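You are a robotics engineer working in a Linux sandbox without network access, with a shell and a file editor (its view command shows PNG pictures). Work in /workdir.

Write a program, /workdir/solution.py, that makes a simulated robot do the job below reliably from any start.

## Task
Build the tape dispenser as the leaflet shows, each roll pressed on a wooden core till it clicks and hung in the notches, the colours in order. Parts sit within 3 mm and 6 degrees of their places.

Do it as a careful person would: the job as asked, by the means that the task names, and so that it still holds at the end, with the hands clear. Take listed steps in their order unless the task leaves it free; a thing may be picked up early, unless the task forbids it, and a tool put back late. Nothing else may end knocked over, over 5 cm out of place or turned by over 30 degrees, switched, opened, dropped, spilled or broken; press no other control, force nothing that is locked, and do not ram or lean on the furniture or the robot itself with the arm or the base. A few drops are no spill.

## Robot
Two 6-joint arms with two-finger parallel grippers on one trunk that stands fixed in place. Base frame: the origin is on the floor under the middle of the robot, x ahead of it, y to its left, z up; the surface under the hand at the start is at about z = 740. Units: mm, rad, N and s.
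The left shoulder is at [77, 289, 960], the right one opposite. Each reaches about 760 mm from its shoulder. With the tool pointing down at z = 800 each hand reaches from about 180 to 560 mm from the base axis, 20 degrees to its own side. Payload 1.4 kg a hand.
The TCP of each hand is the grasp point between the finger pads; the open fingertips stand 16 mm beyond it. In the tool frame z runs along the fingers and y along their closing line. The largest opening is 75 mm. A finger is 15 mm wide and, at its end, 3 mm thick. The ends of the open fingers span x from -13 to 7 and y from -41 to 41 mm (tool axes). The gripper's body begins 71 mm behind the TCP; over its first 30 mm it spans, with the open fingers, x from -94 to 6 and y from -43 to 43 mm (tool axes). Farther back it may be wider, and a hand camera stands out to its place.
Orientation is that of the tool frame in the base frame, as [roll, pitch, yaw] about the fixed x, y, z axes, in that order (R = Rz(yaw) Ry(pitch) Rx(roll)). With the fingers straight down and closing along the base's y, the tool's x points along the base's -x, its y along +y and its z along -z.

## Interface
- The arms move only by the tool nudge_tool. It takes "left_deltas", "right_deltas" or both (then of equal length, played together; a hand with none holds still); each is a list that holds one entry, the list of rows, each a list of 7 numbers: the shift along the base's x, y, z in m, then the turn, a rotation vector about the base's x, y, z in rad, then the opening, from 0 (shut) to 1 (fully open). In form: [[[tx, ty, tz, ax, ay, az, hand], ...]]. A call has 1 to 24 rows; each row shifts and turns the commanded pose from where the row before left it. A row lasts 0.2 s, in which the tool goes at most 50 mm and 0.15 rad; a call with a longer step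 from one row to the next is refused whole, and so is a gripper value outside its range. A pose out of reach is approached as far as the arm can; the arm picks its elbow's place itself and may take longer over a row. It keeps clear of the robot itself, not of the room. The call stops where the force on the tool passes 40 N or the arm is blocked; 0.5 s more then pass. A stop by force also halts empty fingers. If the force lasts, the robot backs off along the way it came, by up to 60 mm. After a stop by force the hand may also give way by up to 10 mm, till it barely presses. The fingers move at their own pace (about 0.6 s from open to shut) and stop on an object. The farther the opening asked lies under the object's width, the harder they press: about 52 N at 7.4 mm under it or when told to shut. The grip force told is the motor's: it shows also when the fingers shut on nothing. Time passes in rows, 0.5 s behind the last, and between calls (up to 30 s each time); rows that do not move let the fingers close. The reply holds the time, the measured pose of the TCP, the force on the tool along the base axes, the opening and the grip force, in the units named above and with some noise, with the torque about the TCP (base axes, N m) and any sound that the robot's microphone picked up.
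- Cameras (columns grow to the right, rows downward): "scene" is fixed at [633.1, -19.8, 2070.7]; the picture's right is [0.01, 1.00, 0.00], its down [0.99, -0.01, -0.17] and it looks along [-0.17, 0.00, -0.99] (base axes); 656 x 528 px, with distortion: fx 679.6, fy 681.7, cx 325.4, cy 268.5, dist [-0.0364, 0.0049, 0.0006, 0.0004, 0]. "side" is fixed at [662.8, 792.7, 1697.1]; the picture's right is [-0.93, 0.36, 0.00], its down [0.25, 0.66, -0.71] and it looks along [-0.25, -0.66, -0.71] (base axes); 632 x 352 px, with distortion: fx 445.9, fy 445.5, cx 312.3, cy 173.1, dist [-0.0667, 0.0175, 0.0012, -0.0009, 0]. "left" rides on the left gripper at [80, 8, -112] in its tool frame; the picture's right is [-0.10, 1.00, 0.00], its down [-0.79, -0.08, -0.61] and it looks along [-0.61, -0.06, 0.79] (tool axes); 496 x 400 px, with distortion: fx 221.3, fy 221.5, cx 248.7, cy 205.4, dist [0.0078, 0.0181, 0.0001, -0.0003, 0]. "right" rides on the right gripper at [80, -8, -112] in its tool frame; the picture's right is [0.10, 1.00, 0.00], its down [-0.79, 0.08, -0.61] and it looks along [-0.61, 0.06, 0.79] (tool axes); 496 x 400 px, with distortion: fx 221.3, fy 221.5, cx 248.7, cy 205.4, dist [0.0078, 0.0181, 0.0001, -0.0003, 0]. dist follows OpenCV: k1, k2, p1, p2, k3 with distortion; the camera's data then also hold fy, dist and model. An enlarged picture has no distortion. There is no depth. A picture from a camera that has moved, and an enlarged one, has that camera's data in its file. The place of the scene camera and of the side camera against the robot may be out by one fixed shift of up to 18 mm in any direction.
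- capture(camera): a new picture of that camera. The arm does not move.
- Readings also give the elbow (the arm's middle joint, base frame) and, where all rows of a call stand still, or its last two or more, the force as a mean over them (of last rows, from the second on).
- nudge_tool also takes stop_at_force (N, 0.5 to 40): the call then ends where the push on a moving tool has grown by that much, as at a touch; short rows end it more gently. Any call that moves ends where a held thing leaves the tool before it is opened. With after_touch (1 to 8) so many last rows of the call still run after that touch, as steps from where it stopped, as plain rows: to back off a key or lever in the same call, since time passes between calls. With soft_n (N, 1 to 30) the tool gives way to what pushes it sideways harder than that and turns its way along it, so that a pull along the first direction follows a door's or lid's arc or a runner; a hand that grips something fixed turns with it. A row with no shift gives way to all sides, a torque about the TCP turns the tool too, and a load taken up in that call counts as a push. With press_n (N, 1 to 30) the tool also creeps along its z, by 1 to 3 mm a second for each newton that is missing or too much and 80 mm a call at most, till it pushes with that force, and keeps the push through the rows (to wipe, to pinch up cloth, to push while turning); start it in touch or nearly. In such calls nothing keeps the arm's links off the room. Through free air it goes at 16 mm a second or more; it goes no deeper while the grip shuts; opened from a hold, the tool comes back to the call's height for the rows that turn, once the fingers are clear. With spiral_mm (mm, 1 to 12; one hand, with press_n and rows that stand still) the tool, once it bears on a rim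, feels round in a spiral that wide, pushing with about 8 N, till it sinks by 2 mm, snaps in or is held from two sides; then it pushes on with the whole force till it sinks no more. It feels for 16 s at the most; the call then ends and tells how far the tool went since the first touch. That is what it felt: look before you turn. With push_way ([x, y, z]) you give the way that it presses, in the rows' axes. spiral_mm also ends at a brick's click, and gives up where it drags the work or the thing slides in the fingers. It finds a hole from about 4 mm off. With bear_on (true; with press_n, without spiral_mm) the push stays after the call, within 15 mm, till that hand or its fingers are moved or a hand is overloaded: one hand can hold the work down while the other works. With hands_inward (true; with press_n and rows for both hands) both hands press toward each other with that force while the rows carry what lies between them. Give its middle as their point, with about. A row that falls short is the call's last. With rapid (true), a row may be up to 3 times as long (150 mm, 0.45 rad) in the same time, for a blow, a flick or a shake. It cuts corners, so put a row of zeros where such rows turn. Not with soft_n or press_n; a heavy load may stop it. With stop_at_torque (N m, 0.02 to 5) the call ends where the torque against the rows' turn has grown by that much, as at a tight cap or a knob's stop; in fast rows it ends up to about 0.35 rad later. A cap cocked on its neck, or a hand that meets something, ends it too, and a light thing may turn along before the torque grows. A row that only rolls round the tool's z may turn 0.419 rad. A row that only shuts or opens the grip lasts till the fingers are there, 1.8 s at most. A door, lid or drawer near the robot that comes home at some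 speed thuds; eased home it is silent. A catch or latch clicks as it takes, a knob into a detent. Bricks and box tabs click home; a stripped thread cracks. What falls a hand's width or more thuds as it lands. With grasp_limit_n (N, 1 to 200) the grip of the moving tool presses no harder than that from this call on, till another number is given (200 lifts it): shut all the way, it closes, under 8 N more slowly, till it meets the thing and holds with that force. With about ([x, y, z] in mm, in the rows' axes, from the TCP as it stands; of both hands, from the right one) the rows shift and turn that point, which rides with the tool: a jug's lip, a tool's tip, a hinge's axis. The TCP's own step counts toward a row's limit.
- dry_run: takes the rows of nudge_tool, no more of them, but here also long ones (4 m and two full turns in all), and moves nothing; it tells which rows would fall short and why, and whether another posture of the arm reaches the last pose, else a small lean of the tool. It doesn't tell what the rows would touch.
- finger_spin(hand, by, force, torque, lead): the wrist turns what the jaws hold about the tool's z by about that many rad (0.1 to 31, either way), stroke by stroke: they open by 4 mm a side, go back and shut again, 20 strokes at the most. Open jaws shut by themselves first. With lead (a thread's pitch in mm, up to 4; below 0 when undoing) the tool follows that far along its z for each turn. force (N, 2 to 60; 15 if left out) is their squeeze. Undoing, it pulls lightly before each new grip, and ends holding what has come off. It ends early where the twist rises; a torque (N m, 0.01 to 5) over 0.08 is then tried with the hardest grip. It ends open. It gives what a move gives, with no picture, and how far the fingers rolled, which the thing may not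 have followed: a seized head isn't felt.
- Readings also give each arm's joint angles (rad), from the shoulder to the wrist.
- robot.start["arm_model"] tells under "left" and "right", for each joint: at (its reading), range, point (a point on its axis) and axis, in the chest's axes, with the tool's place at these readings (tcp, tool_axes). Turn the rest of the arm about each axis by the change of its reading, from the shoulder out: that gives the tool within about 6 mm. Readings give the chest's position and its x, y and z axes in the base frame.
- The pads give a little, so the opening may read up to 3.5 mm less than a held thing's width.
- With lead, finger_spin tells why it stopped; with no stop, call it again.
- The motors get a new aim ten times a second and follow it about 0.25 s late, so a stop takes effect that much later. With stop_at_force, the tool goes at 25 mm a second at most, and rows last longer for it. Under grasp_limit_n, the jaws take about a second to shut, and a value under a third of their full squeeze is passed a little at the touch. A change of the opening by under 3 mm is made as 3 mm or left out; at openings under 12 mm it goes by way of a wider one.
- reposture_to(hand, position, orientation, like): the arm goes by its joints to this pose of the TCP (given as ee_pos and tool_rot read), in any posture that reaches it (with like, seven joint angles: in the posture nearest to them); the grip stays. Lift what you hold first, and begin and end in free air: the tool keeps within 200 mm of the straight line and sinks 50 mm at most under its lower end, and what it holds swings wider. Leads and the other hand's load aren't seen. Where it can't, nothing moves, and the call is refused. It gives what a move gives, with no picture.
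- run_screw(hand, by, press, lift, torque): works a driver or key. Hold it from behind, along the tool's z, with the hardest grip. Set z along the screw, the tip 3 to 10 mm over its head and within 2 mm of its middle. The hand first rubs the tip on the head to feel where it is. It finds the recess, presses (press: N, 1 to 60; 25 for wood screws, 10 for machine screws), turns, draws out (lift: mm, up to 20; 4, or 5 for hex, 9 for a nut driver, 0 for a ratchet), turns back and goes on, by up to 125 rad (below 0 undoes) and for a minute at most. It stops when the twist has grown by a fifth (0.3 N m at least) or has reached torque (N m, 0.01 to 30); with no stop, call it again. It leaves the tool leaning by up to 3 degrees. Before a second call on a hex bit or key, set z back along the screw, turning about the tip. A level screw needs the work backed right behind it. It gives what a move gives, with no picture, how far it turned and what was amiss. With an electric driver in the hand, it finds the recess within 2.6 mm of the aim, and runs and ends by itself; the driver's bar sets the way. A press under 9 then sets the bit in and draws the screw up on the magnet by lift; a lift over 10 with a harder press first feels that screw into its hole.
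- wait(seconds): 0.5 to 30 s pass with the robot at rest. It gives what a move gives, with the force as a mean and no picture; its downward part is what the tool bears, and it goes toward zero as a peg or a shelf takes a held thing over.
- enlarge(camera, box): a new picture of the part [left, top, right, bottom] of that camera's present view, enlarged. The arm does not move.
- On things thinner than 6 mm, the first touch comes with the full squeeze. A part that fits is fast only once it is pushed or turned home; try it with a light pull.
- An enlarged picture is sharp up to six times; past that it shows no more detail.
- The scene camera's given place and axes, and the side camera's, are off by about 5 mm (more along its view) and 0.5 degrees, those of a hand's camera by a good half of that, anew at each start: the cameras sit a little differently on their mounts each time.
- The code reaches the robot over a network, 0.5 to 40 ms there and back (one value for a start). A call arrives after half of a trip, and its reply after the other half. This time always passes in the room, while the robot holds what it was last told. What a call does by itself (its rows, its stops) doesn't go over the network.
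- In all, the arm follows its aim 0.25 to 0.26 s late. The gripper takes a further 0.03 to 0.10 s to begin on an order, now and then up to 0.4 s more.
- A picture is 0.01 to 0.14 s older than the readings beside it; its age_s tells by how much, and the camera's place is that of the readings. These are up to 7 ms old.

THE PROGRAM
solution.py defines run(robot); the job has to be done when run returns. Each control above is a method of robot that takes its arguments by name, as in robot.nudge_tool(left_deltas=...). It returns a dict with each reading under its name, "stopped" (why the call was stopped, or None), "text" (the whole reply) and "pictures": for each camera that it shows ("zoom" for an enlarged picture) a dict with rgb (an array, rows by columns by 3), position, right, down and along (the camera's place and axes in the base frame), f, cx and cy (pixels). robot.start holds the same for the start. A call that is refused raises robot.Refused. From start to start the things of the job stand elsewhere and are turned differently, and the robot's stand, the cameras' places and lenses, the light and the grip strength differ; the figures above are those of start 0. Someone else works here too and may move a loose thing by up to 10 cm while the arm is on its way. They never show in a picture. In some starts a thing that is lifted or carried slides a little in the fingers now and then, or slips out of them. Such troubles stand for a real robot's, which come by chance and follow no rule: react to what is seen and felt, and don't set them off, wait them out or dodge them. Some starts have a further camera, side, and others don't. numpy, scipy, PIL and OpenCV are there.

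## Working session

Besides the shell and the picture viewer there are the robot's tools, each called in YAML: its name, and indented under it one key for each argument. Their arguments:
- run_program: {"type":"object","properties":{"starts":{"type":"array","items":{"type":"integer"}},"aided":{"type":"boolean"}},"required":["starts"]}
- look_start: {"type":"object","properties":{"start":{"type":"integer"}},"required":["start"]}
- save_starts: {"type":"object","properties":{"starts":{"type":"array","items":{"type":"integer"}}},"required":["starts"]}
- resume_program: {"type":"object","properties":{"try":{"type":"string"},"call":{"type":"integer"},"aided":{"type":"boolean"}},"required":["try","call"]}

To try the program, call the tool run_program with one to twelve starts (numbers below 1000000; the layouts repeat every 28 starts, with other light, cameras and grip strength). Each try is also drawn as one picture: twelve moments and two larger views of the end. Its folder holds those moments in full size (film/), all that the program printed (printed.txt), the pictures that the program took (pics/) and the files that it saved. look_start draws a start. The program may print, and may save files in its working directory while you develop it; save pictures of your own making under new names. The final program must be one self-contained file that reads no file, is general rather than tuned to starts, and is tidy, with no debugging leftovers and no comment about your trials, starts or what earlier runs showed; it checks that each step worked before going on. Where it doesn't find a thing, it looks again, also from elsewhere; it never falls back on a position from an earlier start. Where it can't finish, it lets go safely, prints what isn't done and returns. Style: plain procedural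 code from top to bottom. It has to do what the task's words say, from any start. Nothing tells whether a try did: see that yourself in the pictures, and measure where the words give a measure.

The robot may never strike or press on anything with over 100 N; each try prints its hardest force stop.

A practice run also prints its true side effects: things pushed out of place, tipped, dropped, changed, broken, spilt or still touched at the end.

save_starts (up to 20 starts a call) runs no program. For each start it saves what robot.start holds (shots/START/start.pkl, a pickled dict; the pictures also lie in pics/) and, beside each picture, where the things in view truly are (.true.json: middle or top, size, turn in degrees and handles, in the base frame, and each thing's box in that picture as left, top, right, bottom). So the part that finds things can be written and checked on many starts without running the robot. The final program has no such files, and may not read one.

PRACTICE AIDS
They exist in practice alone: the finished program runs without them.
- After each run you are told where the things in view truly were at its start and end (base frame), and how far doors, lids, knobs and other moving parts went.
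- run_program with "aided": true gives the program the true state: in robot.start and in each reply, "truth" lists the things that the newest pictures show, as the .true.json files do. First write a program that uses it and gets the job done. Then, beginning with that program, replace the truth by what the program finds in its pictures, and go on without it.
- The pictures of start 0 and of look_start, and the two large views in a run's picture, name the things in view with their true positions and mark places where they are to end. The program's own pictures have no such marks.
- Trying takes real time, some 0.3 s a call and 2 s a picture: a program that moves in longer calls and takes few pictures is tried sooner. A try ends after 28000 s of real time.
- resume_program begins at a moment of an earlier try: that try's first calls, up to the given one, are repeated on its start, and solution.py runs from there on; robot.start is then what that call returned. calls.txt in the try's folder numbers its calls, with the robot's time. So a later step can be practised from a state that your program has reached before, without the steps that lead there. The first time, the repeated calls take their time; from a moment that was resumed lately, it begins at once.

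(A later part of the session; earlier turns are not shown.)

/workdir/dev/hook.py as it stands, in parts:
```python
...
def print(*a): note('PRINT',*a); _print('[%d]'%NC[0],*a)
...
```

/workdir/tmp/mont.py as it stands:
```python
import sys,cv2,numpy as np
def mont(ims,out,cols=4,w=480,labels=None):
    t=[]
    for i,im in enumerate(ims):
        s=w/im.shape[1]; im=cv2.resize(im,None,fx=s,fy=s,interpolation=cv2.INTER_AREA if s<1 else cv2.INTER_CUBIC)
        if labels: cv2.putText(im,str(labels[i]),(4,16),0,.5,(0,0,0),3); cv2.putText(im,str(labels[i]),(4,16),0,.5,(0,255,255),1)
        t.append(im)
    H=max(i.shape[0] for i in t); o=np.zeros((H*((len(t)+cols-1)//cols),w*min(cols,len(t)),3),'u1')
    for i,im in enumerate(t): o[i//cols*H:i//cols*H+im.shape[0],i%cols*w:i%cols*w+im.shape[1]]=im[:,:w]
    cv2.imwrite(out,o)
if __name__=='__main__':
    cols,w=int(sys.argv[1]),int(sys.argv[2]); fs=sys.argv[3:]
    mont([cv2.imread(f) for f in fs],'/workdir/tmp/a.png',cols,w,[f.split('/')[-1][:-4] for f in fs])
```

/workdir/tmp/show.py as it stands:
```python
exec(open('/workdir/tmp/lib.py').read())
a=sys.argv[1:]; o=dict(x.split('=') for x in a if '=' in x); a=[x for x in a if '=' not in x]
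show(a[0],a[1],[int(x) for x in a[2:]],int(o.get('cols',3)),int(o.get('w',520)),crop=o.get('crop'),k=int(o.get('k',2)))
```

```bash
cd /workdir; awk '/^press_roll/{c++} c==1' runs/023_start8/debug.txt | grep -v "  glide" | cut -c1-190 | head -120
```

```text
press_roll red roll red  (call 358, t 762, real 684)
stand_core red roll  (call 358, t 762, real 684)
  pick right core  (call 358, t 762, real 686)
    sight 361 right n=1637 jump [0.8 -0.2 -0.3 | -0.0 -0.2 -0.0] tcp [379.5  23.2  77.7] w 50.2
      fit core 0.80/128 [-0.5 -0.1 0.0 | -0.0 0.0 -0.0] +- [0.2 0.2 0.1] ERR [ 0.28  0.62 -0.13] tilt 0/0.0
    sight 363 right n=1524 jump [0.3 -0.0 -0.1 | -0.0 -0.1 -0.0] tcp [381.6  23.4  56.7] w 50.2
      fit core 0.78/125 [-0.1 -0.2 0.0 | 0.0 -0.0 -0.0] +- [0.2 0.2 0.1] ERR [ 0.44  0.78 -0.12] tilt 0/0.0
    sight 369 right n=1010 jump [-0.5 -0.1 0.1 | -0.0 0.1 0.0] tcp [383.7  23.6  73. ] w 29.8
      fit core 0.72/103 [-0.8 0.0 1.0 | -0.0 -0.2 -0.0] +- [0.6 0.1 0.8] ERR [-0.7  -0.91  1.49] tilt 0/0.2
      fit core 0.72/110 [-1.0 0.1 2.1 | -0.0 -2.1 -0.0] +- [0.8 0.1 1. ] ERR [-1.31 -0.87  2.5 ] tilt 0/2.1
      hold [-3.3 0.0 0.0 | -0.0 -0.7 -0.0] ERR [-0.7  -0.91  1.49] tilt 0/0.2
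   -> tilt 0 w 29.8 in-hand [-3.3 0.0 0.0 | -0.0 -0.7 -0.0]
  line_up right  (call 369, t 783, real 699)
    sight 371 right n=714 jump [0.6 -0.5 -0.1 | -0.1 -0.1 0.0] tcp [460.7 142.9  81.3] w 29.8
      fit core 0.67/104 [-0.2 -0.0 0.6 | 0.0 -0.2 0.0] +- [0.6 0.1 0.9] ERR [-0.87 -0.24  1.81] tilt 0/0.0
      fit core 0.66/104 [-0.3 0.0 1.2 | -0.0 -1.7 -0.0] +- [0.9 0.1 1.1] ERR [-1.31 -0.23  2.38] tilt 0/1.5
      hold [-3.3 -0.0 0.0 | 0.0 -0.7 0.0] ERR [-0.64 -0.23  1.27] tilt 0/0.2
      fit jig 0.89/312 [0.1 -0.0 -0.0 | -0.0 -0.0 0.1] +- [0.1 0.1 0. ] 
    sight 373 right n=577 jump [0.3 0.0 0.0 | 0.0 -0.1 0.0] tcp [459.7 142.8  49.4] w 29.8
      fit core 0.72/104 [0.1 -0.0 0.1 | 0.0 -0.2 0.0] +- [0.7 0.1 0.9] ERR [-0.64  0.62  2.28] tilt 0/0.1
      fit core 0.71/103 [0.6 -0.0 0.0 | 0.0 -1.7 0.0] +- [0.9 0.1 1.2] ERR [-0.49  0.62  2.08] tilt 0/1.5
      hold [-3.3 -0.0 0.0 | 0.0 -0.7 -0.0] ERR [-0.72  0.65  2.17] tilt 0/0.2
      fit jig 0.87/260 [-0.4 -0.1 -0.0 | -0.0 -0.0 -0.0] +- [0.1 0.1 0. ] 
    sight 381 right n=547 jump [0.2 -0.4 0.0 | -0.0 -0.0 0.0] tcp [459.9 142.5  39.6] w 29.8
      fit core 0.72/104 [0.3 -0.0 -0.0 | 0.0 -0.2 0.0] +- [0.7 0.1 0.9] ERR [ 0.29 -0.04  1.88] tilt 0/0.1
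      fit core 0.72/103 [0.9 -0.0 -0.5 | 0.0 -1.4 0.0] +- [0.9 0.1 1.2] ERR [ 0.68 -0.05  1.31] tilt 0/1.2
      hold [-3.3 -0.0 0.0 | 0.0 -0.7 -0.0] ERR [ 0.   -0.02  1.91] tilt 0/0.2
      fit jig 0.86/256 [0.3 0.1 -0.0 | -0.0 -0.0 -0.0] +- [0.1 0.1 0. ] 
   -> [0.5 -0.3 7.1 | 0.0 -0.2 0.0]
  bear_down right 3.0  (call 381, t 808, real 721)
   -> [0.3 0.1 -2.1 | -0.1 -0.1 -0.1] F [0. 1. 4.]
  let_go right jig  (call 382, t 811, real 723)
  confirm right core jig  (call 384, t 815, real 725)
    sight 385 right n=677 jump [-0.5 0.5 0.0 | 0.1 0.1 -0.0] tcp [460.2 142.7  79.3] w 40.8
      fit jig 0.89/287 [0.3 -0.0 -0.0 | -0.0 -0.0 0.0] +- [0.1 0.1 0. ] 
      fit core 0.73/128 [-1.0 0.2 -0.0 | -0.0 -0.0 -0.0] +- [0.2 0.2 0.1] ERR [ 0.73 -0.26 -0.04] tilt 0/0.0
  pick right red roll  (call 385, t 815, real 726)
    sight 388 right n=601 jump [0.5 -0.6 -0.1 | -0.1 -0.1 0.0] tcp [631.7 246.6  69.2] w 65.8
      fit red roll 0.86/247 [-0.1 -0.1 -0.0 | 0.0 0.0 0.0] +- [0.1 0.1 0.1] ERR [-0.39 -0.01  0.57] tilt 0/0.0
    sight 390 right n=552 jump [0.1 -0.3 -0.1 | -0.0 -0.0 0.0] tcp [630.9 244.6  49.4] w 65.8
      fit red roll 0.86/244 [-0.0 0.1 -0.0 | 0.0 0.0 0.0] +- [0.1 0.1 0.1] ERR [-0.42 -0.07  0.56] tilt 0/0.0
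    sight 394 right n=0 jump [-0.0 0.0 0.0 | -0.0 0.0 -0.0] tcp [630.1 247.9  69.7] w 46.5
      fit red roll 0.82/229 [-0.5 -0.0 0.5 | 0.0 0.2 -0.0] +- [0.3 0.1 0.5] ERR [ 0.1  -0.29  0.61] tilt 1/0.2
      fit red roll 0.82/229 [-0.6 -0.0 0.6 | 0.0 0.5 -0.0] +- [0.4 0.1 0.6] ERR [ 0.06 -0.28  0.7 ] tilt 1/0.0
      hold [0.4 -0.0 0.8 | 0.0 0.2 -0.0] ERR [ 0.1  -0.29  0.61] tilt 1/0.2
   -> tilt 0 w 46.5 in-hand [0.4 -0.0 0.8 | 0.0 0.2 -0.0]
  line_up right  (call 394, t 832, real 737)
    sight 396 right n=1102 jump [-0.1 -0.4 0.1 | -0.1 0.0 0.0] tcp [456.6 143.6  83.4] w 46.5
      fit red roll 0.75/229 [-0.2 -0.0 0.3 | 0.0 0.1 -0.0] +- [0.3 0.1 0.6] ERR [-0.88 -0.26  0.26] tilt 0/0.3
      fit red roll 0.75/229 [-0.3 -0.0 0.4 | 0.0 0.1 -0.0] +- [0.4 0.1 0.7] ERR [-0.93 -0.26  0.36] tilt 0/0.3
      hold [0.4 -0.0 0.8 | -0.0 0.2 -0.0] ERR [-0.68 -0.26 -0.08] tilt 0/0.3
      fit core 0.60/49 [0.5 0.1 -0.0 | -0.0 -0.0 -0.0] +- [0.3 0.3 0.1] ERR [ 0.25 -0.21 -0.04] tilt 0/0.0
    sight 398 right n=1006 jump [0.4 -0.3 -0.2 | -0.0 -0.1 0.0] tcp [455.6 143.8  61.2] w 46.5
      fit red roll 0.75/229 [-0.2 -0.0 0.3 | 0.0 0.0 -0.0] +- [0.3 0.1 0.6] ERR [-0.92  0.15  0.36] tilt 0/0.1
      fit red roll 0.75/229 [-0.2 -0.0 0.3 | 0.0 0.0 -0.0] +- [0.4 0.1 0.7] ERR [-0.95  0.16  0.4 ] tilt 0/0.1
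      hold [0.4 -0.0 0.8 | -0.0 0.2 -0.0] ERR [-0.74  0.19  0.11] tilt 0/0.1
      fit core 0.57/29 [0.1 -0.0 -0.0 | -0.0 -0.0 0.0] +- [0.3 0.4 0.1] ERR [ 0.14 -0.16 -0.04] tilt 0/0.0
    sight 406 right n=1001 jump [-0.1 -0.1 -0.0 | -0.0 0.0 0.0] tcp [455.7 144.3  52.5] w 46.5
      fit red roll 0.78/229 [-0.1 -0.0 0.1 | 0.0 0.2 -0.0] +- [0.4 0.1 0.6] ERR [0.03 0.11 0.89] tilt 0/0.2
      fit red roll 0.78/228 [-0.0 -0.0 0.1 | 0.0 0.4 -0.0] +- [0.4 0.1 0.7] ERR [0.09 0.1  0.83] tilt 0/0.4
      hold [0.4 0.0 0.8 | -0.0 0.2 0.0] ERR [0.05 0.15 0.76] tilt 0/0.1
      fit core 0.54/23 [0.1 -0.2 -0.0 | 0.0 -0.0 0.0] +- [0.3 0.4 0.1] ERR [ 0.15  0.04 -0.04] tilt 0/0.0
   -> [-0.0 -0.0 19.3 | 0.0 0.1 -0.1]
  bear_down right 5  (call 406, t 857, real 754)
   -> [0.4 0.5 -0.0 | 0.0 0.0 0.0] F [2. 1. 7.]
  bear_down right 15  (call 407, t 861, real 757)
      send 408 r lag [ -1  40  34 -18   1   1] F [ 4  1 10] w 46.5  
   -> [-0.2 -0.1 -0.5 | 0.0 -0.0 -0.1] F [ 4.  1. 10.]
  bear_down right 25  (call 408, t 864, real 760)
      send 409 r lag [  6  88  44 -22   1   3] F [-1 -1 18] w 46.5  heard: snap
   -> [-0.6 0.4 -2.4 | 0.1 0.2 0.1] F [-1. -1. 18.]
  bear_down right 30  (call 409, t 867, real 762)
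      send 410 r lag [ -1  92  59 -29  -2   0] F [ 0  0 21] w 46.5  
   -> [-1.3 -0.1 -2.8 | 0.0 0.4 0.0] F [ 0.  0. 21.]
    sight 413 right n=1106 jump [0.0 0.5 -0.0 | 0.1 0.0 -0.1] tcp [455.4 144.7  82.6] w 46.5
      fit red roll 0.82/229 [-0.1 -0.0 0.0 | 0.0 -0.1 -0.0] +- [0.3 0.1 0.5] ERR [-0.46 -0.12 -0.23] tilt 0/0.0
      fit red roll 0.82/229 [-0.1 -0.0 0.1 | 0.0 -0.2 -0.0] +- [0.4 0.1 0.6] ERR [-0.51 -0.12 -0.18] tilt 0/0.1
      hold [0.3 -0.0 0.8 | 0.0 0.1 -0.0] ERR [-0.46 -0.12 -0.23] tilt 0/0.0
hang_roll red roll -43.5  (call 413, t 874, real 767)
  hand_over right  (call 413, t 874, real 767)
    sight 416 right n=1479 jump [-0.2 -0.1 0.3 | -0.0 0.1 0.0] tcp [321.6  40.9 138.9] w 46.4
      fit red roll 0.83/225 [0.2 0.0 -0.4 | -0.0 -0.1 -0.0] +- [0.4 0.1 0.6] ERR [-0.42  1.04 -0.62] tilt 35/34.5
      fit red roll 0.83/225 [0.3 0.0 -0.5 | -0.0 -0.2 -0.0] +- [0.4 0.1 0.7] ERR [-0.36  1.04 -0.73] tilt 35/34.4
      hold [0.3 -0.0 0.8 | -0.0 0.1 -0.0] ERR [-0.61  1.   -0.2 ] tilt 35/34.6
    sight 420 left n=1247 jump [0.7 -0.2 0.1 | -0.0 -0.0 -0.1] tcp [313.4 -25.8 170.1] w 35.8
      fit red roll 0.77/85 [-1.7 -1.0 -0.7 | -0.2 -0.1 -0.0] +- [0.9 1.8 0.4] ERR [-0.04  0.25  2.26] tilt 35/34.4
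    sight 422 left n=1272 jump [-0.3 0.2 0.3 | 0.1 0.0 0.0] tcp [315.8  -9.4 154.7] w 35.8
      fit red roll 0.73/82 [-0.4 0.2 -0.0 | 0.3 -0.5 -0.0] +- [1.4 2.1 0.3] ERR [ 0.21 -0.56  1.52] tilt 35/34.9
    sight 424 left n=1104 jump [-0.1 0.0 0.0 | 0.0 0.0 0.0] tcp [317.7   1.3 147.4] w 35.8
      fit red roll 0.72/84 [0.5 -0.8 -0.1 | 0.2 -0.1 -0.0] +- [1.3 1.9 0.2] ERR [-0.3  -0.46  2.33] tilt 35/35.1
    sight 431 left n=1090 jump [0.4 -0.1 -0.1 | -0.0 0.0 -0.1] tcp [318.7  13.8 140.5] w 16.1
      fit red roll 0.68/87 [0.2 0.0 -0.2 | -0.0 0.0 -0.0] +- [0.6 0.1 1. ] ERR [-0.88 -0.15  2.77] tilt 36/35.4
      fit red roll 0.68/87 [0.2 0.0 -0.6 | -0.0 0.4 0.0] +- [2.8 0.1 1.4] ERR [-0.69 -0.14  2.43] tilt 36/35.4
      hold [-0.2 0.0 0.3 | -0.0 0.0 -0.0] ERR [-0.88 -0.15  2.77] tilt 36/35.4
   -> w 16.1 in-hand [-0.2 0.0 0.3 | -0.0 0.0 -0.0]
  line_up left  (call 431, t 912, real 801)
    sight 434 left n=0 jump [0.0 0.0 0.0 | 0.0 -0.0 0.0] tcp [280.3 168.9 131.7] w 15.9
      fit red roll 0.70/87 [0.2 -0.1 -0.2 | 0.0 0.1 0.0] +- [0.6 0.1 1. ] ERR [-1.29 -1.35  3.78] tilt 90/89.5
      fit red roll 0.70/87 [-0.0 -0.1 -0.6 | 0.0 1.2 0.0] +- [2.6 0.1 1.4] ERR [-1.05 -1.35  3.36] tilt 90/89.5
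      hold [-0.2 -0.0 0.3 | -0.0 0.0 0.0] ERR [-1.56 -1.27  3.97] tilt 90/89.5
      fit base 0.79/269 [1.2 1.4 -0.7 | 0.1 0.0 -0.2] +- [0.1 0.3 0.4] ERR [ 1.11  1.31 -1.66] tilt 0/0.2
    sight 436 left n=172 jump [0.0 -0.2 -1.0 | 0.0 0.0 0.0] tcp [282.3 169.1 111.2] w 15.9
      fit red roll 0.66/87 [0.5 -0.0 -0.2 | 0.0 0.1 -0.0] +- [0.7 0.1 1.2] ERR [-0.66 -1.23  3.14] tilt 90/89.7
      fit red roll 0.68/89 [1.0 -0.0 -1.7 | 0.0 0.1 -0.0] +- [3.  0.1 1.8] ERR [-0.06 -1.2   1.62] tilt 90/89.7
      hold [-0.2 0.0 0.3 | -0.0 0.0 -0.0] ERR [-1.15 -1.18  3.29] tilt 90/89.7
      fit base 0.81/349 [0.1 0.1 -0.0 | -0.0 -0.0 0.0] +- [0.1 0.1 0.1] ERR [ 0.91  1.04 -0.99] tilt 0/0.2
    sight 440 left n=170 jump [0.3 -0.1 0.0 | -0.0 -0.0 -0.0] tcp [283.3 170.2 106. ] w 15.9
      fit red roll 0.69/87 [0.4 -0.1 -0.3 | 0.0 0.1 -0.0] +- [0.6 0.1 1. ] ERR [-0.49 -0.8   2.97] tilt 90/89.8
      fit red roll 0.69/87 [0.3 -0.0 -1.0 | 0.0 1.3 -0.0] +- [2.7 0.1 1.5] ERR [-0.09 -0.78  2.22] tilt 90/89.8
      hold [-0.2 0.0 0.3 | 0.0 0.0 0.0] ERR [-0.91 -0.73  3.27] tilt 90/89.8
      fit base 0.80/356 [-0.3 0.1 -0.0 | -0.0 -0.0 0.0] +- [0.1 0.1 0.1] ERR [ 0.59  1.16 -1.02] tilt 0/0.2
    sight 443 left n=159 jump [-0.2 0.0 -0.1 | -0.0 0.0 0.0] tcp [282.8 171.  107. ] w 15.9
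      fit red roll 0.68/87 [0.4 -0.0 -0.4 | -0.0 0.1 -0.0] +- [0.6 0.1 1. ] ERR [-0.65 -0.94  2.97] tilt 91/89.8
      fit red roll 0.68/87 [0.4 -0.0 -1.2 | -0.0 0.9 -0.0] +- [2.7 0.1 1.5] ERR [-0.24 -0.93  2.18] tilt 91/89.8
      hold [-0.2 0.0 0.3 | -0.0 0.0 0.0] ERR [-1.06 -0.9   3.37] tilt 91/89.8
      fit base 0.80/350 [0.7 -0.1 -0.0 | -0.0 -0.0 -0.0] +- [0.1 0.1 0.1] ERR [ 1.32  1.09 -1.04] tilt 0/0.2
   -> [-0.5 0.7 30.8 | 0.2 0.0 -0.1]
  bear_down left 0  (call 443, t 935, real 824)
   -> [-0.6 0.7 2.8 | 0.1 -0.0 -0.1] F [-2.  2.  0.]
  let_go left base  (call 444, t 940, real 829)
```

View /workdir/runs/023_start10/film.png

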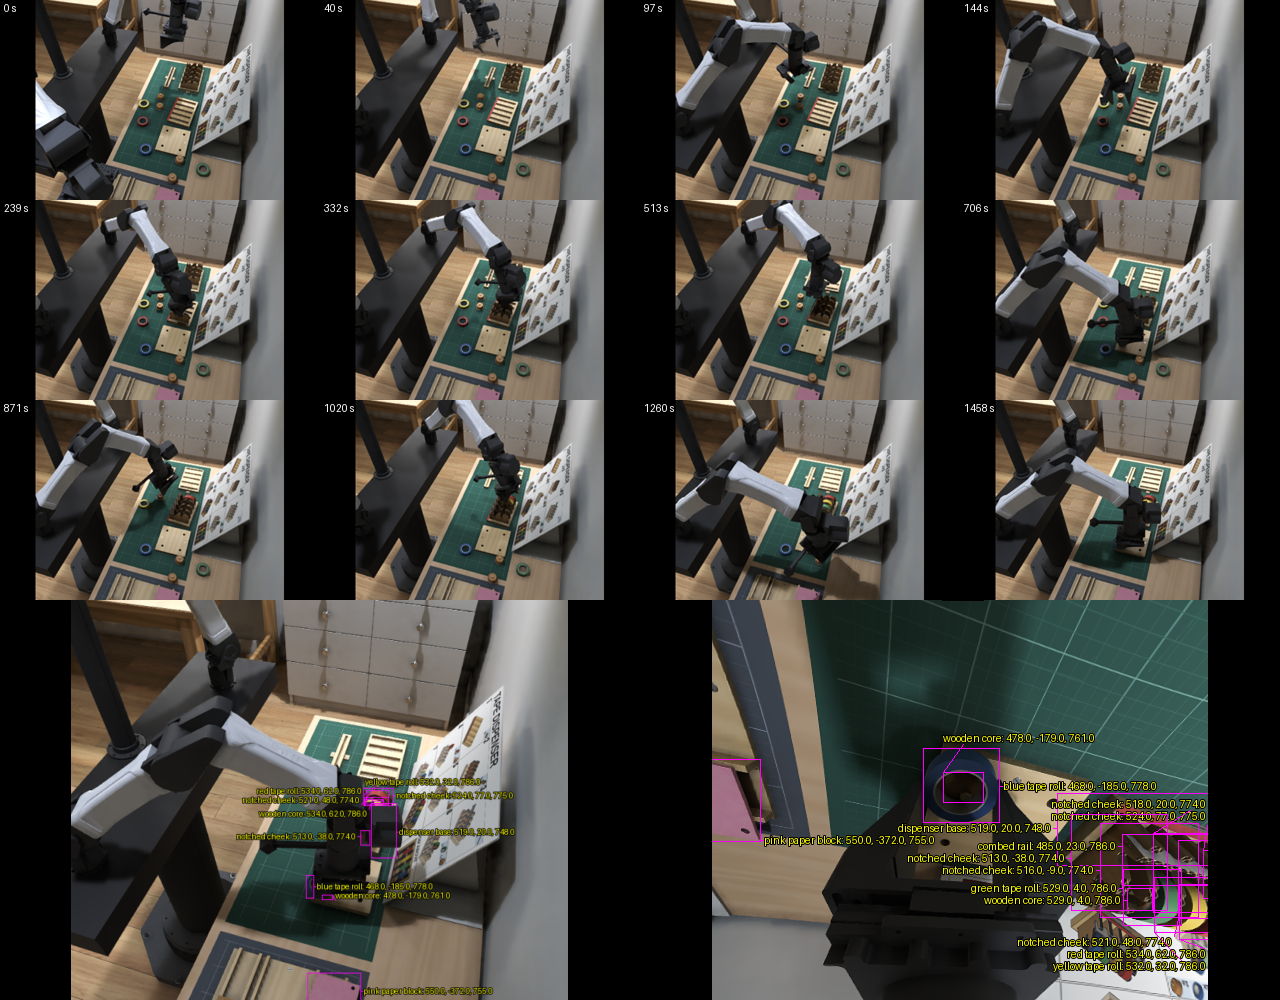

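```bash
cd /workdir; python tmp/show.py 023 8 420 424 431 434 440 406 w=520 cols=3; grep -n "def show" -A32 tmp/lib.py
```

```text
56:def show(run,s,ns,cols=3,w=520,out='tmp/a.png',crop=None,k=2):
57-    L=load_log(run,s); ims=[]; lab=[]
58-    for n in ns:
59-        e=entry(L,n); p=e['pic']; TH=things_of(e)
60-        im=cv2.resize(bgr(p),None,fx=k,fy=k,interpolation=cv2.INTER_CUBIC); last=None
61-        for f in e['fits']:
62-            sh=eval(f['shape']); p.pose=f['camera']; p.hand=hand_solids(p.pose@inverse(e['eye']),e['width'])
63-            S=edge_samples(p,sh,f['pose'],[b for b in TH if not(b.shape is sh and np.abs(b.pose-f['first']).max()<8)])
64-            for q in S.pixels: cv2.circle(im,tuple(np.rint((q+.5)*k-.5).astype(int)),1,(255,0,255) if f['name']==e['held'] else (255,255,0),-1)
65-            if crop and crop in f['name']: last=(project(p,apply(f['pose'],sh.corners))+.5)*k
66-        if not e['fits']: im=overlay(p,TH,k)
67-        if last is not None:
68-            c=(last.min(0)+last.max(0))/2; r=np.ptp(last,axis=0).max()/2*1.4
69-            im=cv2.warpAffine(im,np.array([[1,0,r-c[0]],[0,1,r-c[1]]]).round(),(int(2*r),int(2*r)))
70-        ims.append(im); lab.append(n)
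71-    mont(ims,out,cols,w,lab)
```

View /workdir/tmp/a.png

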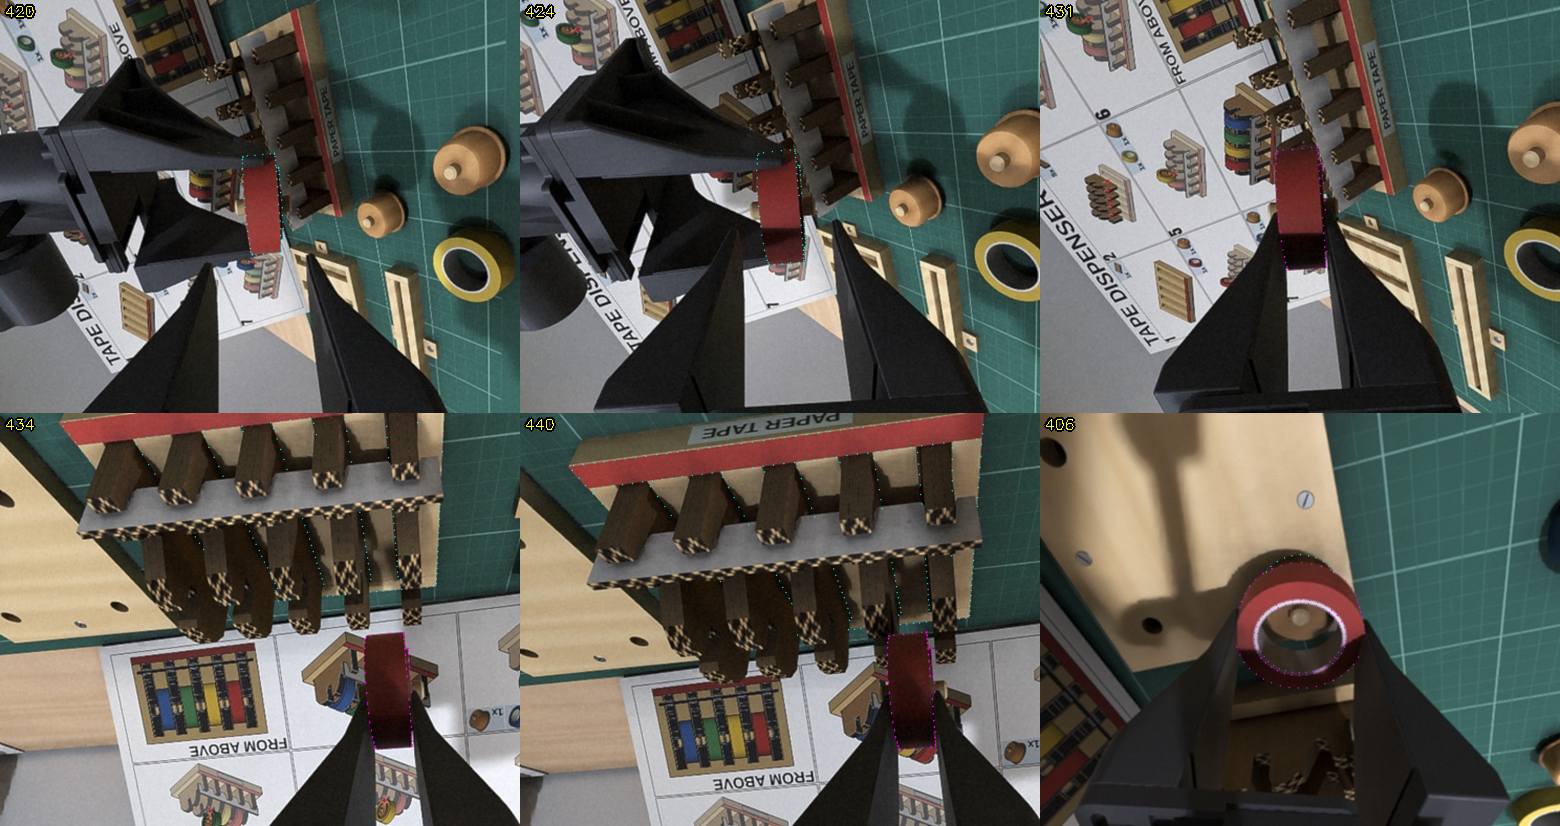

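```bash
cd /workdir; cat > tmp/gl.py <<'EOF'
exec(open('/workdir/tmp/lib.py').read())
import glob
run=sys.argv[1]
for d in sorted(glob.glob('runs/%s_start*'%run)):
    L=pickle.load(open(d+'/log.pkl','rb')); G=[e for e in L if e['kind']=='glide' and e['learn']]
    M=np.array([e['miss'] for e in G]); W=np.array([np.linalg.norm(e['way'][:3]) for e in G]); Q=np.array([e['q'][2] for e in G])
    o=[]
    for nm,m in(('<3',W<3),('3-9',(W>=3)&(W<9)),('>9',W>=9),('q3<1.1',Q<1.1),('q3>1.1',Q>=1.1)):
        if m.any(): o.append('%s n%d med %s p90 %s'%(nm,m.sum(),np.median(np.abs(M[m,:3]),0).round(1),np.percentile(np.abs(M[m,:3]),90,axis=0).round(1)))
    print(d,' | '.join(o))
EOF
python tmp/gl.py 023; grep -n "do not get round" -B12 runs/023_start5/debug.txt | cut -c1-170 | sed -n '1,16p;44,58p'; grep -n "do not get round" -B12 runs/023_start10/debug.txt | cut -c1-170
```

```text
runs/023_start10 <3 n16 med [0.2 0.3 0.9] p90 [0.8 1.4 1.4] | 3-9 n149 med [0.4 0.6 0.9] p90 [1.  1.5 2.8] | >9 n85 med [0.4 0.6 1. ] p90 [1.  1.5 2.8] | q3<1.1 n89 med [0.3 0.7 1.3] p90 [1.  1.6 3.2] | q3>1.1 n161 med [0.4 0.4 0.8] p90 [0.9 1.4 2.4]
runs/023_start21 <3 n15 med [0.3 0.6 0.7] p90 [1.  1.5 1.6] | 3-9 n129 med [0.4 0.8 1.2] p90 [0.9 1.8 3.3] | >9 n76 med [0.5 0.7 1.2] p90 [1.1 1.5 2.7] | q3<1.1 n66 med [0.5 0.9 1.7] p90 [1.1 2.  3.8] | q3>1.1 n154 med [0.4 0.7 1.1] p90 [0.9 1.7 2.2]
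runs/023_start5 <3 n16 med [0.6 0.4 1. ] p90 [1.2 1.5 3.5] | 3-9 n109 med [0.3 0.5 0.8] p90 [1.2 1.5 3.7] | >9 n65 med [0.5 0.5 1.3] p90 [1.8 1.7 5. ] | q3<1.1 n67 med [0.5 0.6 2. ] p90 [1.8 1.8 6.3] | q3>1.1 n123 med [0.3 0.5 0.8] p90 [1.2 1.2 1.9]
runs/023_start8 <3 n22 med [0.5 0.4 0.7] p90 [1.9 1.  2.1] | 3-9 n99 med [0.4 0.4 0.8] p90 [0.9 1.1 1.9] | >9 n73 med [0.4 0.5 0.8] p90 [1.  1.2 2.5] | q3<1.1 n35 med [0.5 0.5 1. ] p90 [1.2 1.2 2.6] | q3>1.1 n159 med [0.4 0.4 0.8] p90 [1.  1.1 2. ]
318-      fit cheek 0.73/267 [0.2 0.4 0.0 | -0.0 0.3 -0.4] +- [0.4 0.5 0.2] ERR [-0.3   0.37  0.04] tilt 0/0.3
319-      send 177 l lag [ 1 -3  5 -8 -2 -6] F [ 9 -1 -1] w 24.3  stops so far: 1, the hardest at 40 N
320-      glide 19 q3 0.65 miss [0.4 -2.0 -9.7 | -0.7 -0.4 0.1]
321-    sight 178 left n=342 jump [0.7 -0.2 -1.1 | -0.1 -0.1 -0.0] tcp [ 39.3 178.2  67.2] w 24.3
322-      fit cheek 0.77/249 [0.1 0.0 -0.1 | -0.0 -0.1 0.2] +- [0.4 0.8 0.2] ERR [-0.2   0.42 -0.02] tilt 0/0.2
323-      send 179 l lag [ -1 -28  -2  -4  -3  -3] F [ 3  0 -3] w 24.3  stops so far: 1, the hardest at 40 N
324-      glide 5 q3 0.67 miss [-0.4 -0.4 -0.8 | -0.0 0.0 0.0]
325-      send 180 l lag [ 2 10  7 -6 -1 -1] F [1 0 1] w 24.3  stops so far: 1, the hardest at 40 N
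326-      glide 25 q3 0.69 miss [-1.8 1.7 5.7 | 0.5 0.4 0.0]
327-      send 181 l lag [ -1  -9 -10  -2  -1  -1] F [ 6 -1 -2] w 24.3  stops so far: 1, the hardest at 40 N
328-      send 182 l lag [ -7 -24  -2   2  -2   2] F [ 5 -2 -2] w 24.3  stops so far: 1, the hardest at 40 N
329-      glide 50 q3 0.61 miss [-1.0 0.9 3.7 | 0.4 0.4 -0.0]
330:PRINT mishap: the fingers do not get round the cheek
--
340-      fit cheek 0.76/249 [0.1 0.1 0.0 | 0.0 -0.0 0.3] +- [0.3 0.7 0.2] ERR [-0.24  0.27  0.  ] tilt 0/0.3
341-      send 188 l lag [  2 -22  -9   0   6   2] F [-1  1 -2] w 24.3  stops so far: 1, the hardest at 40 N
451-    sight 238 right n=1549 jump [0.1 -0.5 -0.5 | -0.0 -0.1 0.1] tcp [154.2  69.8  59.8] w 16.6
452-      fit rail 0.76/118 [0.1 0.2 -0.0 | 0.0 -0.1 -0.1] +- [1.1 0.1 0.2] ERR [ 0.77  0.41 -0.01] tilt 0/0.1
453-      send 239 r lag [  2  18 -17  12   0   7] F [2 2 1] w 16.6  stops so far: 1, the hardest at 40 N
454-      glide 4 q3 0.99 miss [2.7 1.5 -5.2 | 0.0 -0.6 -0.2]
455-      send 240 r lag [  7  -9 -14   8   0   3] F [-3 -3 -2] w 16.6  stops so far: 1, the hardest at 40 N
456-      glide 6 q3 0.98 miss [0.1 0.5 -0.6 | 0.2 -0.1 -0.1]
457-      send 241 r lag [  5  21 -15   3  -6   2] F [-8 -6  3] w 16.6  stops so far: 1, the hardest at 40 N
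458-      glide 25 q3 1.02 miss [3.7 -1.0 -3.9 | -0.0 -0.7 0.1]
459-      send 242 r lag [  3   7 -12   2   0   3] F [2 1 0] w 16.6  stops so far: 1, the hardest at 40 N
460-      send 243 r lag [  1  -6 -44  35   2   4] F [ 2  2 -2] w 16.6  stops so far: 1, the hardest at 40 N
461-      glide 50 q3 0.99 miss [1.8 0.7 -5.2 | 0.0 0.0 -0.1]
462:PRINT mishap: the fingers do not get round the rail
--
472-      fit rail 0.77/117 [0.2 0.1 -0.0 | -0.0 -0.2 -0.0] +- [1.1 0.1 0.2] ERR [ 1.05  0.28 -0.03] tilt 0/0.3
473-      send 249 r lag [  2  23 -18  13   2   3] F [-1 -1  0] w 16.6  stops so far: 1, the hardest at 40 N
1045-      fit green roll 0.73/96 [0.4 -0.2 0.0 | 0.0 -0.0 -0.0] +- [0.3 0.3 0.1] ERR [-0.15  0.62 -0.94] tilt 90/89.9
1046-press_roll blue roll blue  (call 582, t 1244, real 1074)
1047-stand_core blue roll  (call 582, t 1244, real 1074)
1048-  pick right core  (call 582, t 1244, real 1075)
1049-    sight 588 right n=1274 jump [0.8 1.0 0.3 | 0.2 -0.1 -0.0] tcp [580.8 228.1  83.6] w 50.8
1050-      fit core 0.74/126 [-0.3 -0.4 0.0 | -0.0 0.0 0.0] +- [0.3 0.2 0.1] ERR [ 0.31 -0.22 -0.43] tilt 0/0.0
1051-      glide 26 q3 1.01 miss [0.2 -3.0 -3.7 | -0.7 0.0 0.0]
1052-    sight 590 right n=1094 jump [0.0 -0.6 -0.4 | -0.1 -0.0 -0.0] tcp [580.5 218.7  54.1] w 50.8
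1053-      fit core 0.71/124 [0.1 -0.2 0.0 | 0.0 0.0 -0.0] +- [0.3 0.2 0.1] ERR [ 0.32 -0.02 -0.43] tilt 0/0.0
1054-      glide 4 q3 1.01 miss [0.1 0.8 0.1 | 0.1 0.0 0.0]
1055-      glide 26 q3 1.04 miss [-0.8 2.7 3.2 | 0.5 0.2 0.3]
1056-      glide 50 q3 0.95 miss [0.2 -1.3 -6.9 | -0.7 -0.0 -0.0]
1057:PRINT mishap: the fingers do not get round the core
```

```bash
cd /workdir; awk '/^press_roll/{c++} c==3' runs/023_start21/debug.txt | cut -c1-170 | head -90
```

```text
press_roll green roll green  (call 446, t 986, real 887)
stand_core green roll  (call 446, t 986, real 887)
  pick right core  (call 446, t 986, real 888)
    sight 452 right n=1778 jump [-0.7 0.1 -0.1 | 0.0 0.1 0.0] tcp [463.7 100.7  73.6] w 50.8
      fit core 0.72/125 [0.4 0.5 -0.5 | 1.9 0.1 0.0] +- [0.9 0.4 0.6] ERR [-0.04  0.53 -0.67] tilt 29/26.5
      glide 17 q3 2.07 miss [-1.3 1.5 1.3 | 0.1 0.5 0.0]
    sight 454 right n=1725 jump [0.1 0.3 -0.0 | 0.0 0.0 -0.0] tcp [464.9 103.5  58.4] w 50.8
      fit core 0.71/123 [0.9 0.3 -0.5 | 0.5 -0.2 0.0] +- [0.8 0.4 0.5] ERR [-0.21  1.42 -1.14] tilt 29/26.7
      glide 8 q3 2.10 miss [1.7 -0.3 0.3 | 0.1 0.2 -0.2]
      glide 2 q3 2.08 miss [-0.3 0.7 -1.1 | -0.2 -0.2 0.0]
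      glide 25 q3 2.10 miss [0.1 0.1 0.2 | -0.0 -0.1 -0.0]
      glide 50 q3 2.06 miss [1.6 -1.9 -4.9 | -0.4 -0.3 -0.1]
    sight 460 right n=1255 jump [-0.6 -0.4 0.3 | 0.0 0.0 0.1] tcp [467.3 100.8  70.4] w 29.7
      fit core 0.62/105 [-0.7 0.0 -0.1 | -0.0 -0.0 -0.0] +- [0.5 0.1 0.8] ERR [0.07 0.11 1.35] tilt 28/26.4
      fit core 0.62/105 [-0.9 0.0 0.2 | -0.0 0.2 -0.0] +- [0.8 0.1 1. ] ERR [-0.11  0.13  1.62] tilt 28/26.1
      hold [-0.5 0.0 -0.0 | -0.0 -0.0 -0.0] ERR [0.07 0.11 1.35] tilt 28/26.4
   -> tilt 36 w 29.7 in-hand [-0.5 0.0 -0.0 | -0.0 -0.0 -0.0]
  line_up right  (call 460, t 1020, real 904)
    sight 462 right n=1842 jump [0.3 0.1 0.7 | 0.0 0.0 -0.0] tcp [532.6 142.5  83.7] w 29.7
      fit core 0.68/105 [-0.1 0.0 -0.0 | -0.0 0.0 -0.0] +- [0.5 0.1 0.8] ERR [-0.16  0.38  1.49] tilt 2/0.1
      fit core 0.68/105 [-0.1 0.0 0.0 | -0.0 0.1 -0.0] +- [0.7 0.1 0.9] ERR [-0.17  0.38  1.52] tilt 2/0.2
      hold [-0.5 0.0 -0.0 | 0.0 -0.0 0.0] ERR [-0.07  0.36  1.51] tilt 2/0.1
      fit jig 0.86/261 [-0.1 -0.1 -0.0 | -0.0 -0.0 0.0] +- [0.1 0.1 0. ] 
      glide 34 q3 1.46 miss [1.0 0.3 -1.6 | -0.1 -0.1 -0.1]
    sight 464 right n=1786 jump [0.1 -0.5 -0.6 | -0.1 -0.0 0.0] tcp [534.4 140.6  48. ] w 29.7
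      fit core 0.65/105 [-0.2 0.0 0.2 | -0.0 -0.1 0.0] +- [0.6 0.1 0.8] ERR [-0.22 -0.5   1.39] tilt 2/0.2
      fit core 0.66/105 [-0.4 0.0 0.5 | -0.0 -0.5 0.0] +- [0.8 0.1 1.1] ERR [-0.51 -0.49  1.75] tilt 2/0.2
      hold [-0.5 0.0 -0.0 | -0.0 -0.0 -0.0] ERR [-0.04 -0.5   1.22] tilt 2/0.2
      fit jig 0.87/201 [0.1 -0.0 -0.0 | -0.0 -0.0 0.0] +- [0.1 0.1 0. ] 
      glide 7 q3 1.46 miss [-1.6 0.8 1.6 | 0.0 -0.1 0.3]
      glide 5 q3 1.46 miss [0.4 -3.3 -4.6 | -0.9 -0.3 0.1]
      glide 4 q3 1.47 miss [0.2 -0.3 0.8 | -0.2 -0.1 0.1]
    sight 468 right n=1758 jump [-0.3 0.1 -0.1 | 0.0 0.0 0.0] tcp [533.4 140.5  41.3] w 29.7
      fit core 0.60/105 [-0.1 0.0 -0.0 | -0.0 -0.1 -0.0] +- [0.7 0.1 0.9] ERR [-0.13 -0.42  0.89] tilt 2/0.2
      fit core 0.62/105 [1.4 0.0 0.1 | -0.0 -5.1 -0.0] +- [0.8 0.1 1.1] ERR [ 0.29 -0.43  0.88] tilt 2/4.9
      hold [-0.5 0.0 -0.0 | -0.0 -0.0 -0.0] ERR [-0.02 -0.45  0.89] tilt 2/0.2
      fit jig 0.87/198 [-0.0 -0.0 -0.0 | -0.0 0.0 -0.0] +- [0.1 0.1 0. ] 
   -> [-0.0 -0.3 8.2 | -0.2 -0.1 0.1]
  bear_down right 3.0  (call 468, t 1036, real 916)
      send 469 r lag [ -1  17  36 -29   5   2] F [0 1 6] w 29.7  
   -> [0.2 -1.6 3.1 | -0.4 -0.2 0.1] F [0. 1. 6.]
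      send 470 r lag [  3 -38  17  -7   7   4] F [ 1  0 -2] w 29.7  
      glide 17 q3 1.45 miss [-0.2 0.0 -1.4 | -0.2 -0.0 0.1]
  line_up right  (call 470, t 1042, real 919)
      send 471 r lag [ -2 -36  20 -11   6   4] F [-1  0 -1] w 29.7  
    sight 472 right n=1860 jump [0.1 -0.2 0.4 | -0.0 0.0 -0.0] tcp [533.3 140.9  83.6] w 29.7
      fit core 0.65/105 [-0.1 0.0 0.1 | -0.0 -0.1 0.0] +- [0.5 0.1 0.8] ERR [-0.5  -0.4   1.72] tilt 2/0.1
      fit core 0.67/105 [0.2 0.0 0.7 | -0.0 -2.6 0.0] +- [0.8 0.1 1. ] ERR [-0.78 -0.4   2.25] tilt 2/2.4
      hold [-0.5 0.0 -0.0 | 0.0 -0.0 0.0] ERR [-0.39 -0.41  1.65] tilt 2/0.2
      fit jig 0.87/258 [-0.1 0.0 -0.0 | -0.0 -0.0 -0.0] +- [0.1 0.1 0. ] 
      glide 33 q3 1.46 miss [-0.1 0.6 0.4 | 0.1 -0.1 0.1]
    sight 474 right n=1774 jump [-0.1 0.2 0.0 | 0.0 0.0 -0.0] tcp [533.1 141.6  50.5] w 29.7
      fit core 0.64/105 [-0.1 -0.0 0.1 | -0.0 -0.0 0.0] +- [0.6 0.1 0.8] ERR [-0.25 -0.18  1.8 ] tilt 2/0.2
      fit core 0.64/105 [-0.4 0.0 0.5 | -0.0 -0.3 0.0] +- [0.8 0.1 1.1] ERR [-0.56 -0.17  2.17] tilt 2/0.4
      hold [-0.5 0.0 -0.0 | -0.0 -0.0 -0.0] ERR [-0.1  -0.18  1.7 ] tilt 2/0.1
      fit jig 0.88/216 [0.1 -0.0 -0.0 | -0.0 -0.0 0.0] +- [0.1 0.1 0. ] 
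      glide 10 q3 1.47 miss [-0.2 1.3 1.9 | 0.2 0.0 0.0]
      glide 5 q3 1.47 miss [-0.1 -0.1 -0.7 | 0.0 -0.1 0.0]
      glide 6 q3 1.47 miss [0.1 0.4 0.0 | -0.1 -0.1 0.0]
    sight 478 right n=1752 jump [0.0 -0.4 -0.3 | -0.1 -0.0 0.0] tcp [533.6 140.7  40.3] w 29.7
      fit core 0.63/105 [-0.0 0.0 -0.1 | -0.0 -0.0 -0.0] +- [0.6 0.1 0.8] ERR [-0.45  0.35  0.84] tilt 2/0.2
      fit core 0.63/105 [0.1 0.0 -0.2 | -0.0 -0.1 -0.0] +- [1.  0.1 1.1] ERR [-0.37  0.35  0.72] tilt 2/0.1
      hold [-0.5 0.0 -0.0 | 0.0 -0.0 0.0] ERR [-0.43  0.33  0.94] tilt 2/0.2
      fit jig 0.87/196 [0.0 0.0 -0.0 | -0.0 -0.0 0.0] +- [0.1 0.1 0. ] 
   -> [0.1 -0.1 7.2 | -0.1 -0.1 0.0]
  bear_down right 3.0  (call 478, t 1055, real 929)
   -> [0.0 -0.7 -1.3 | -0.0 -0.1 0.0] F [-1. -0.  5.]
  let_go right jig  (call 479, t 1058, real 931)
      glide 50 q3 1.42 miss [0.1 -0.5 -0.3 | 0.0 -0.0 0.1]
  confirm right core jig  (call 481, t 1062, real 933)
    sight 482 right n=1849 jump [0.4 0.2 0.3 | 0.0 -0.0 -0.1] tcp [533.9 138.9  82.3] w 40.7
      fit jig 0.89/213 [-0.1 0.0 -0.0 | -0.0 -0.0 -0.0] +- [0.1 0.1 0. ] 
      fit core 0.73/125 [-1.0 -0.1 -0.0 | -0.0 -0.0 0.0] +- [0.3 0.2 0.1] ERR [-0.39 -0.41 -0.05] tilt 0/0.0
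  pick right green roll  (call 482, t 1062, real 934)
    sight 485 right n=1294 jump [0.6 -0.1 -0.1 | -0.0 -0.1 -0.1] tcp [598.8  17.3  70.8] w 65.7
      fit green roll 0.84/247 [0.0 0.2 0.0 | 0.0 -0.0 0.0] +- [0.1 0.1 0.1] ERR [-0.35 -0.48  0.54] tilt 0/0.0
      glide 20 q3 2.00 miss [0.3 -1.5 -1.3 | -0.2 -0.1 -0.0]
    sight 487 right n=1125 jump [-0.1 -0.2 -0.1 | -0.0 0.0 -0.0] tcp [599.3  15.1  49.7] w 65.7
      fit green roll 0.83/245 [-0.0 -0.0 0.0 | 0.0 -0.0 -0.0] +- [0.1 0.1 0.1] ERR [-0.33 -0.5   0.56] tilt 0/0.0
      glide 31 q3 2.03 miss [0.2 -1.5 -0.3 | -0.0 -0.0 -0.1]
      glide 2 q3 2.02 miss [-0.2 -0.1 0.3 | 0.1 0.0 -0.1]
      glide 50 q3 1.97 miss [-0.1 0.9 -0.2 | 0.2 0.0 -0.1]
    sight 492 right n=1321 jump [-0.1 0.6 0.2 | 0.1 0.0 0.0] tcp [598.7  18.3  69.4] w 46.8
      fit green roll 0.77/233 [0.6 -0.0 -0.3 | 0.0 -0.4 -0.0] +- [0.3 0.1 0.5] ERR [ 0.54 -0.24  0.13] tilt 0/0.7
      fit green roll 0.77/233 [0.6 -0.0 -0.2 | 0.0 -0.8 -0.0] +- [0.4 0.1 0.7] ERR [ 0.45 -0.23  0.23] tilt 0/1.1
      hold [0.5 -0.0 0.0 | 0.0 -0.3 -0.0] ERR [ 0.54 -0.24  0.13] tilt 0/0.7
   -> tilt 0 w 46.8 in-hand [0.5 -0.0 0.0 | 0.0 -0.3 -0.0]
  line_up right  (call 492, t 1080, real 944)
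    sight 494 right n=1611 jump [-0.1 -0.4 0.4 | -0.1 0.0 0.0] tcp [532.5 146.4  85.5] w 46.8
      fit green roll 0.68/233 [0.0 -0.0 0.0 | 0.0 -0.1 -0.0] +- [0.3 0.1 0.5] ERR [ 0.49 -0.05  0.04] tilt 0/0.3
```

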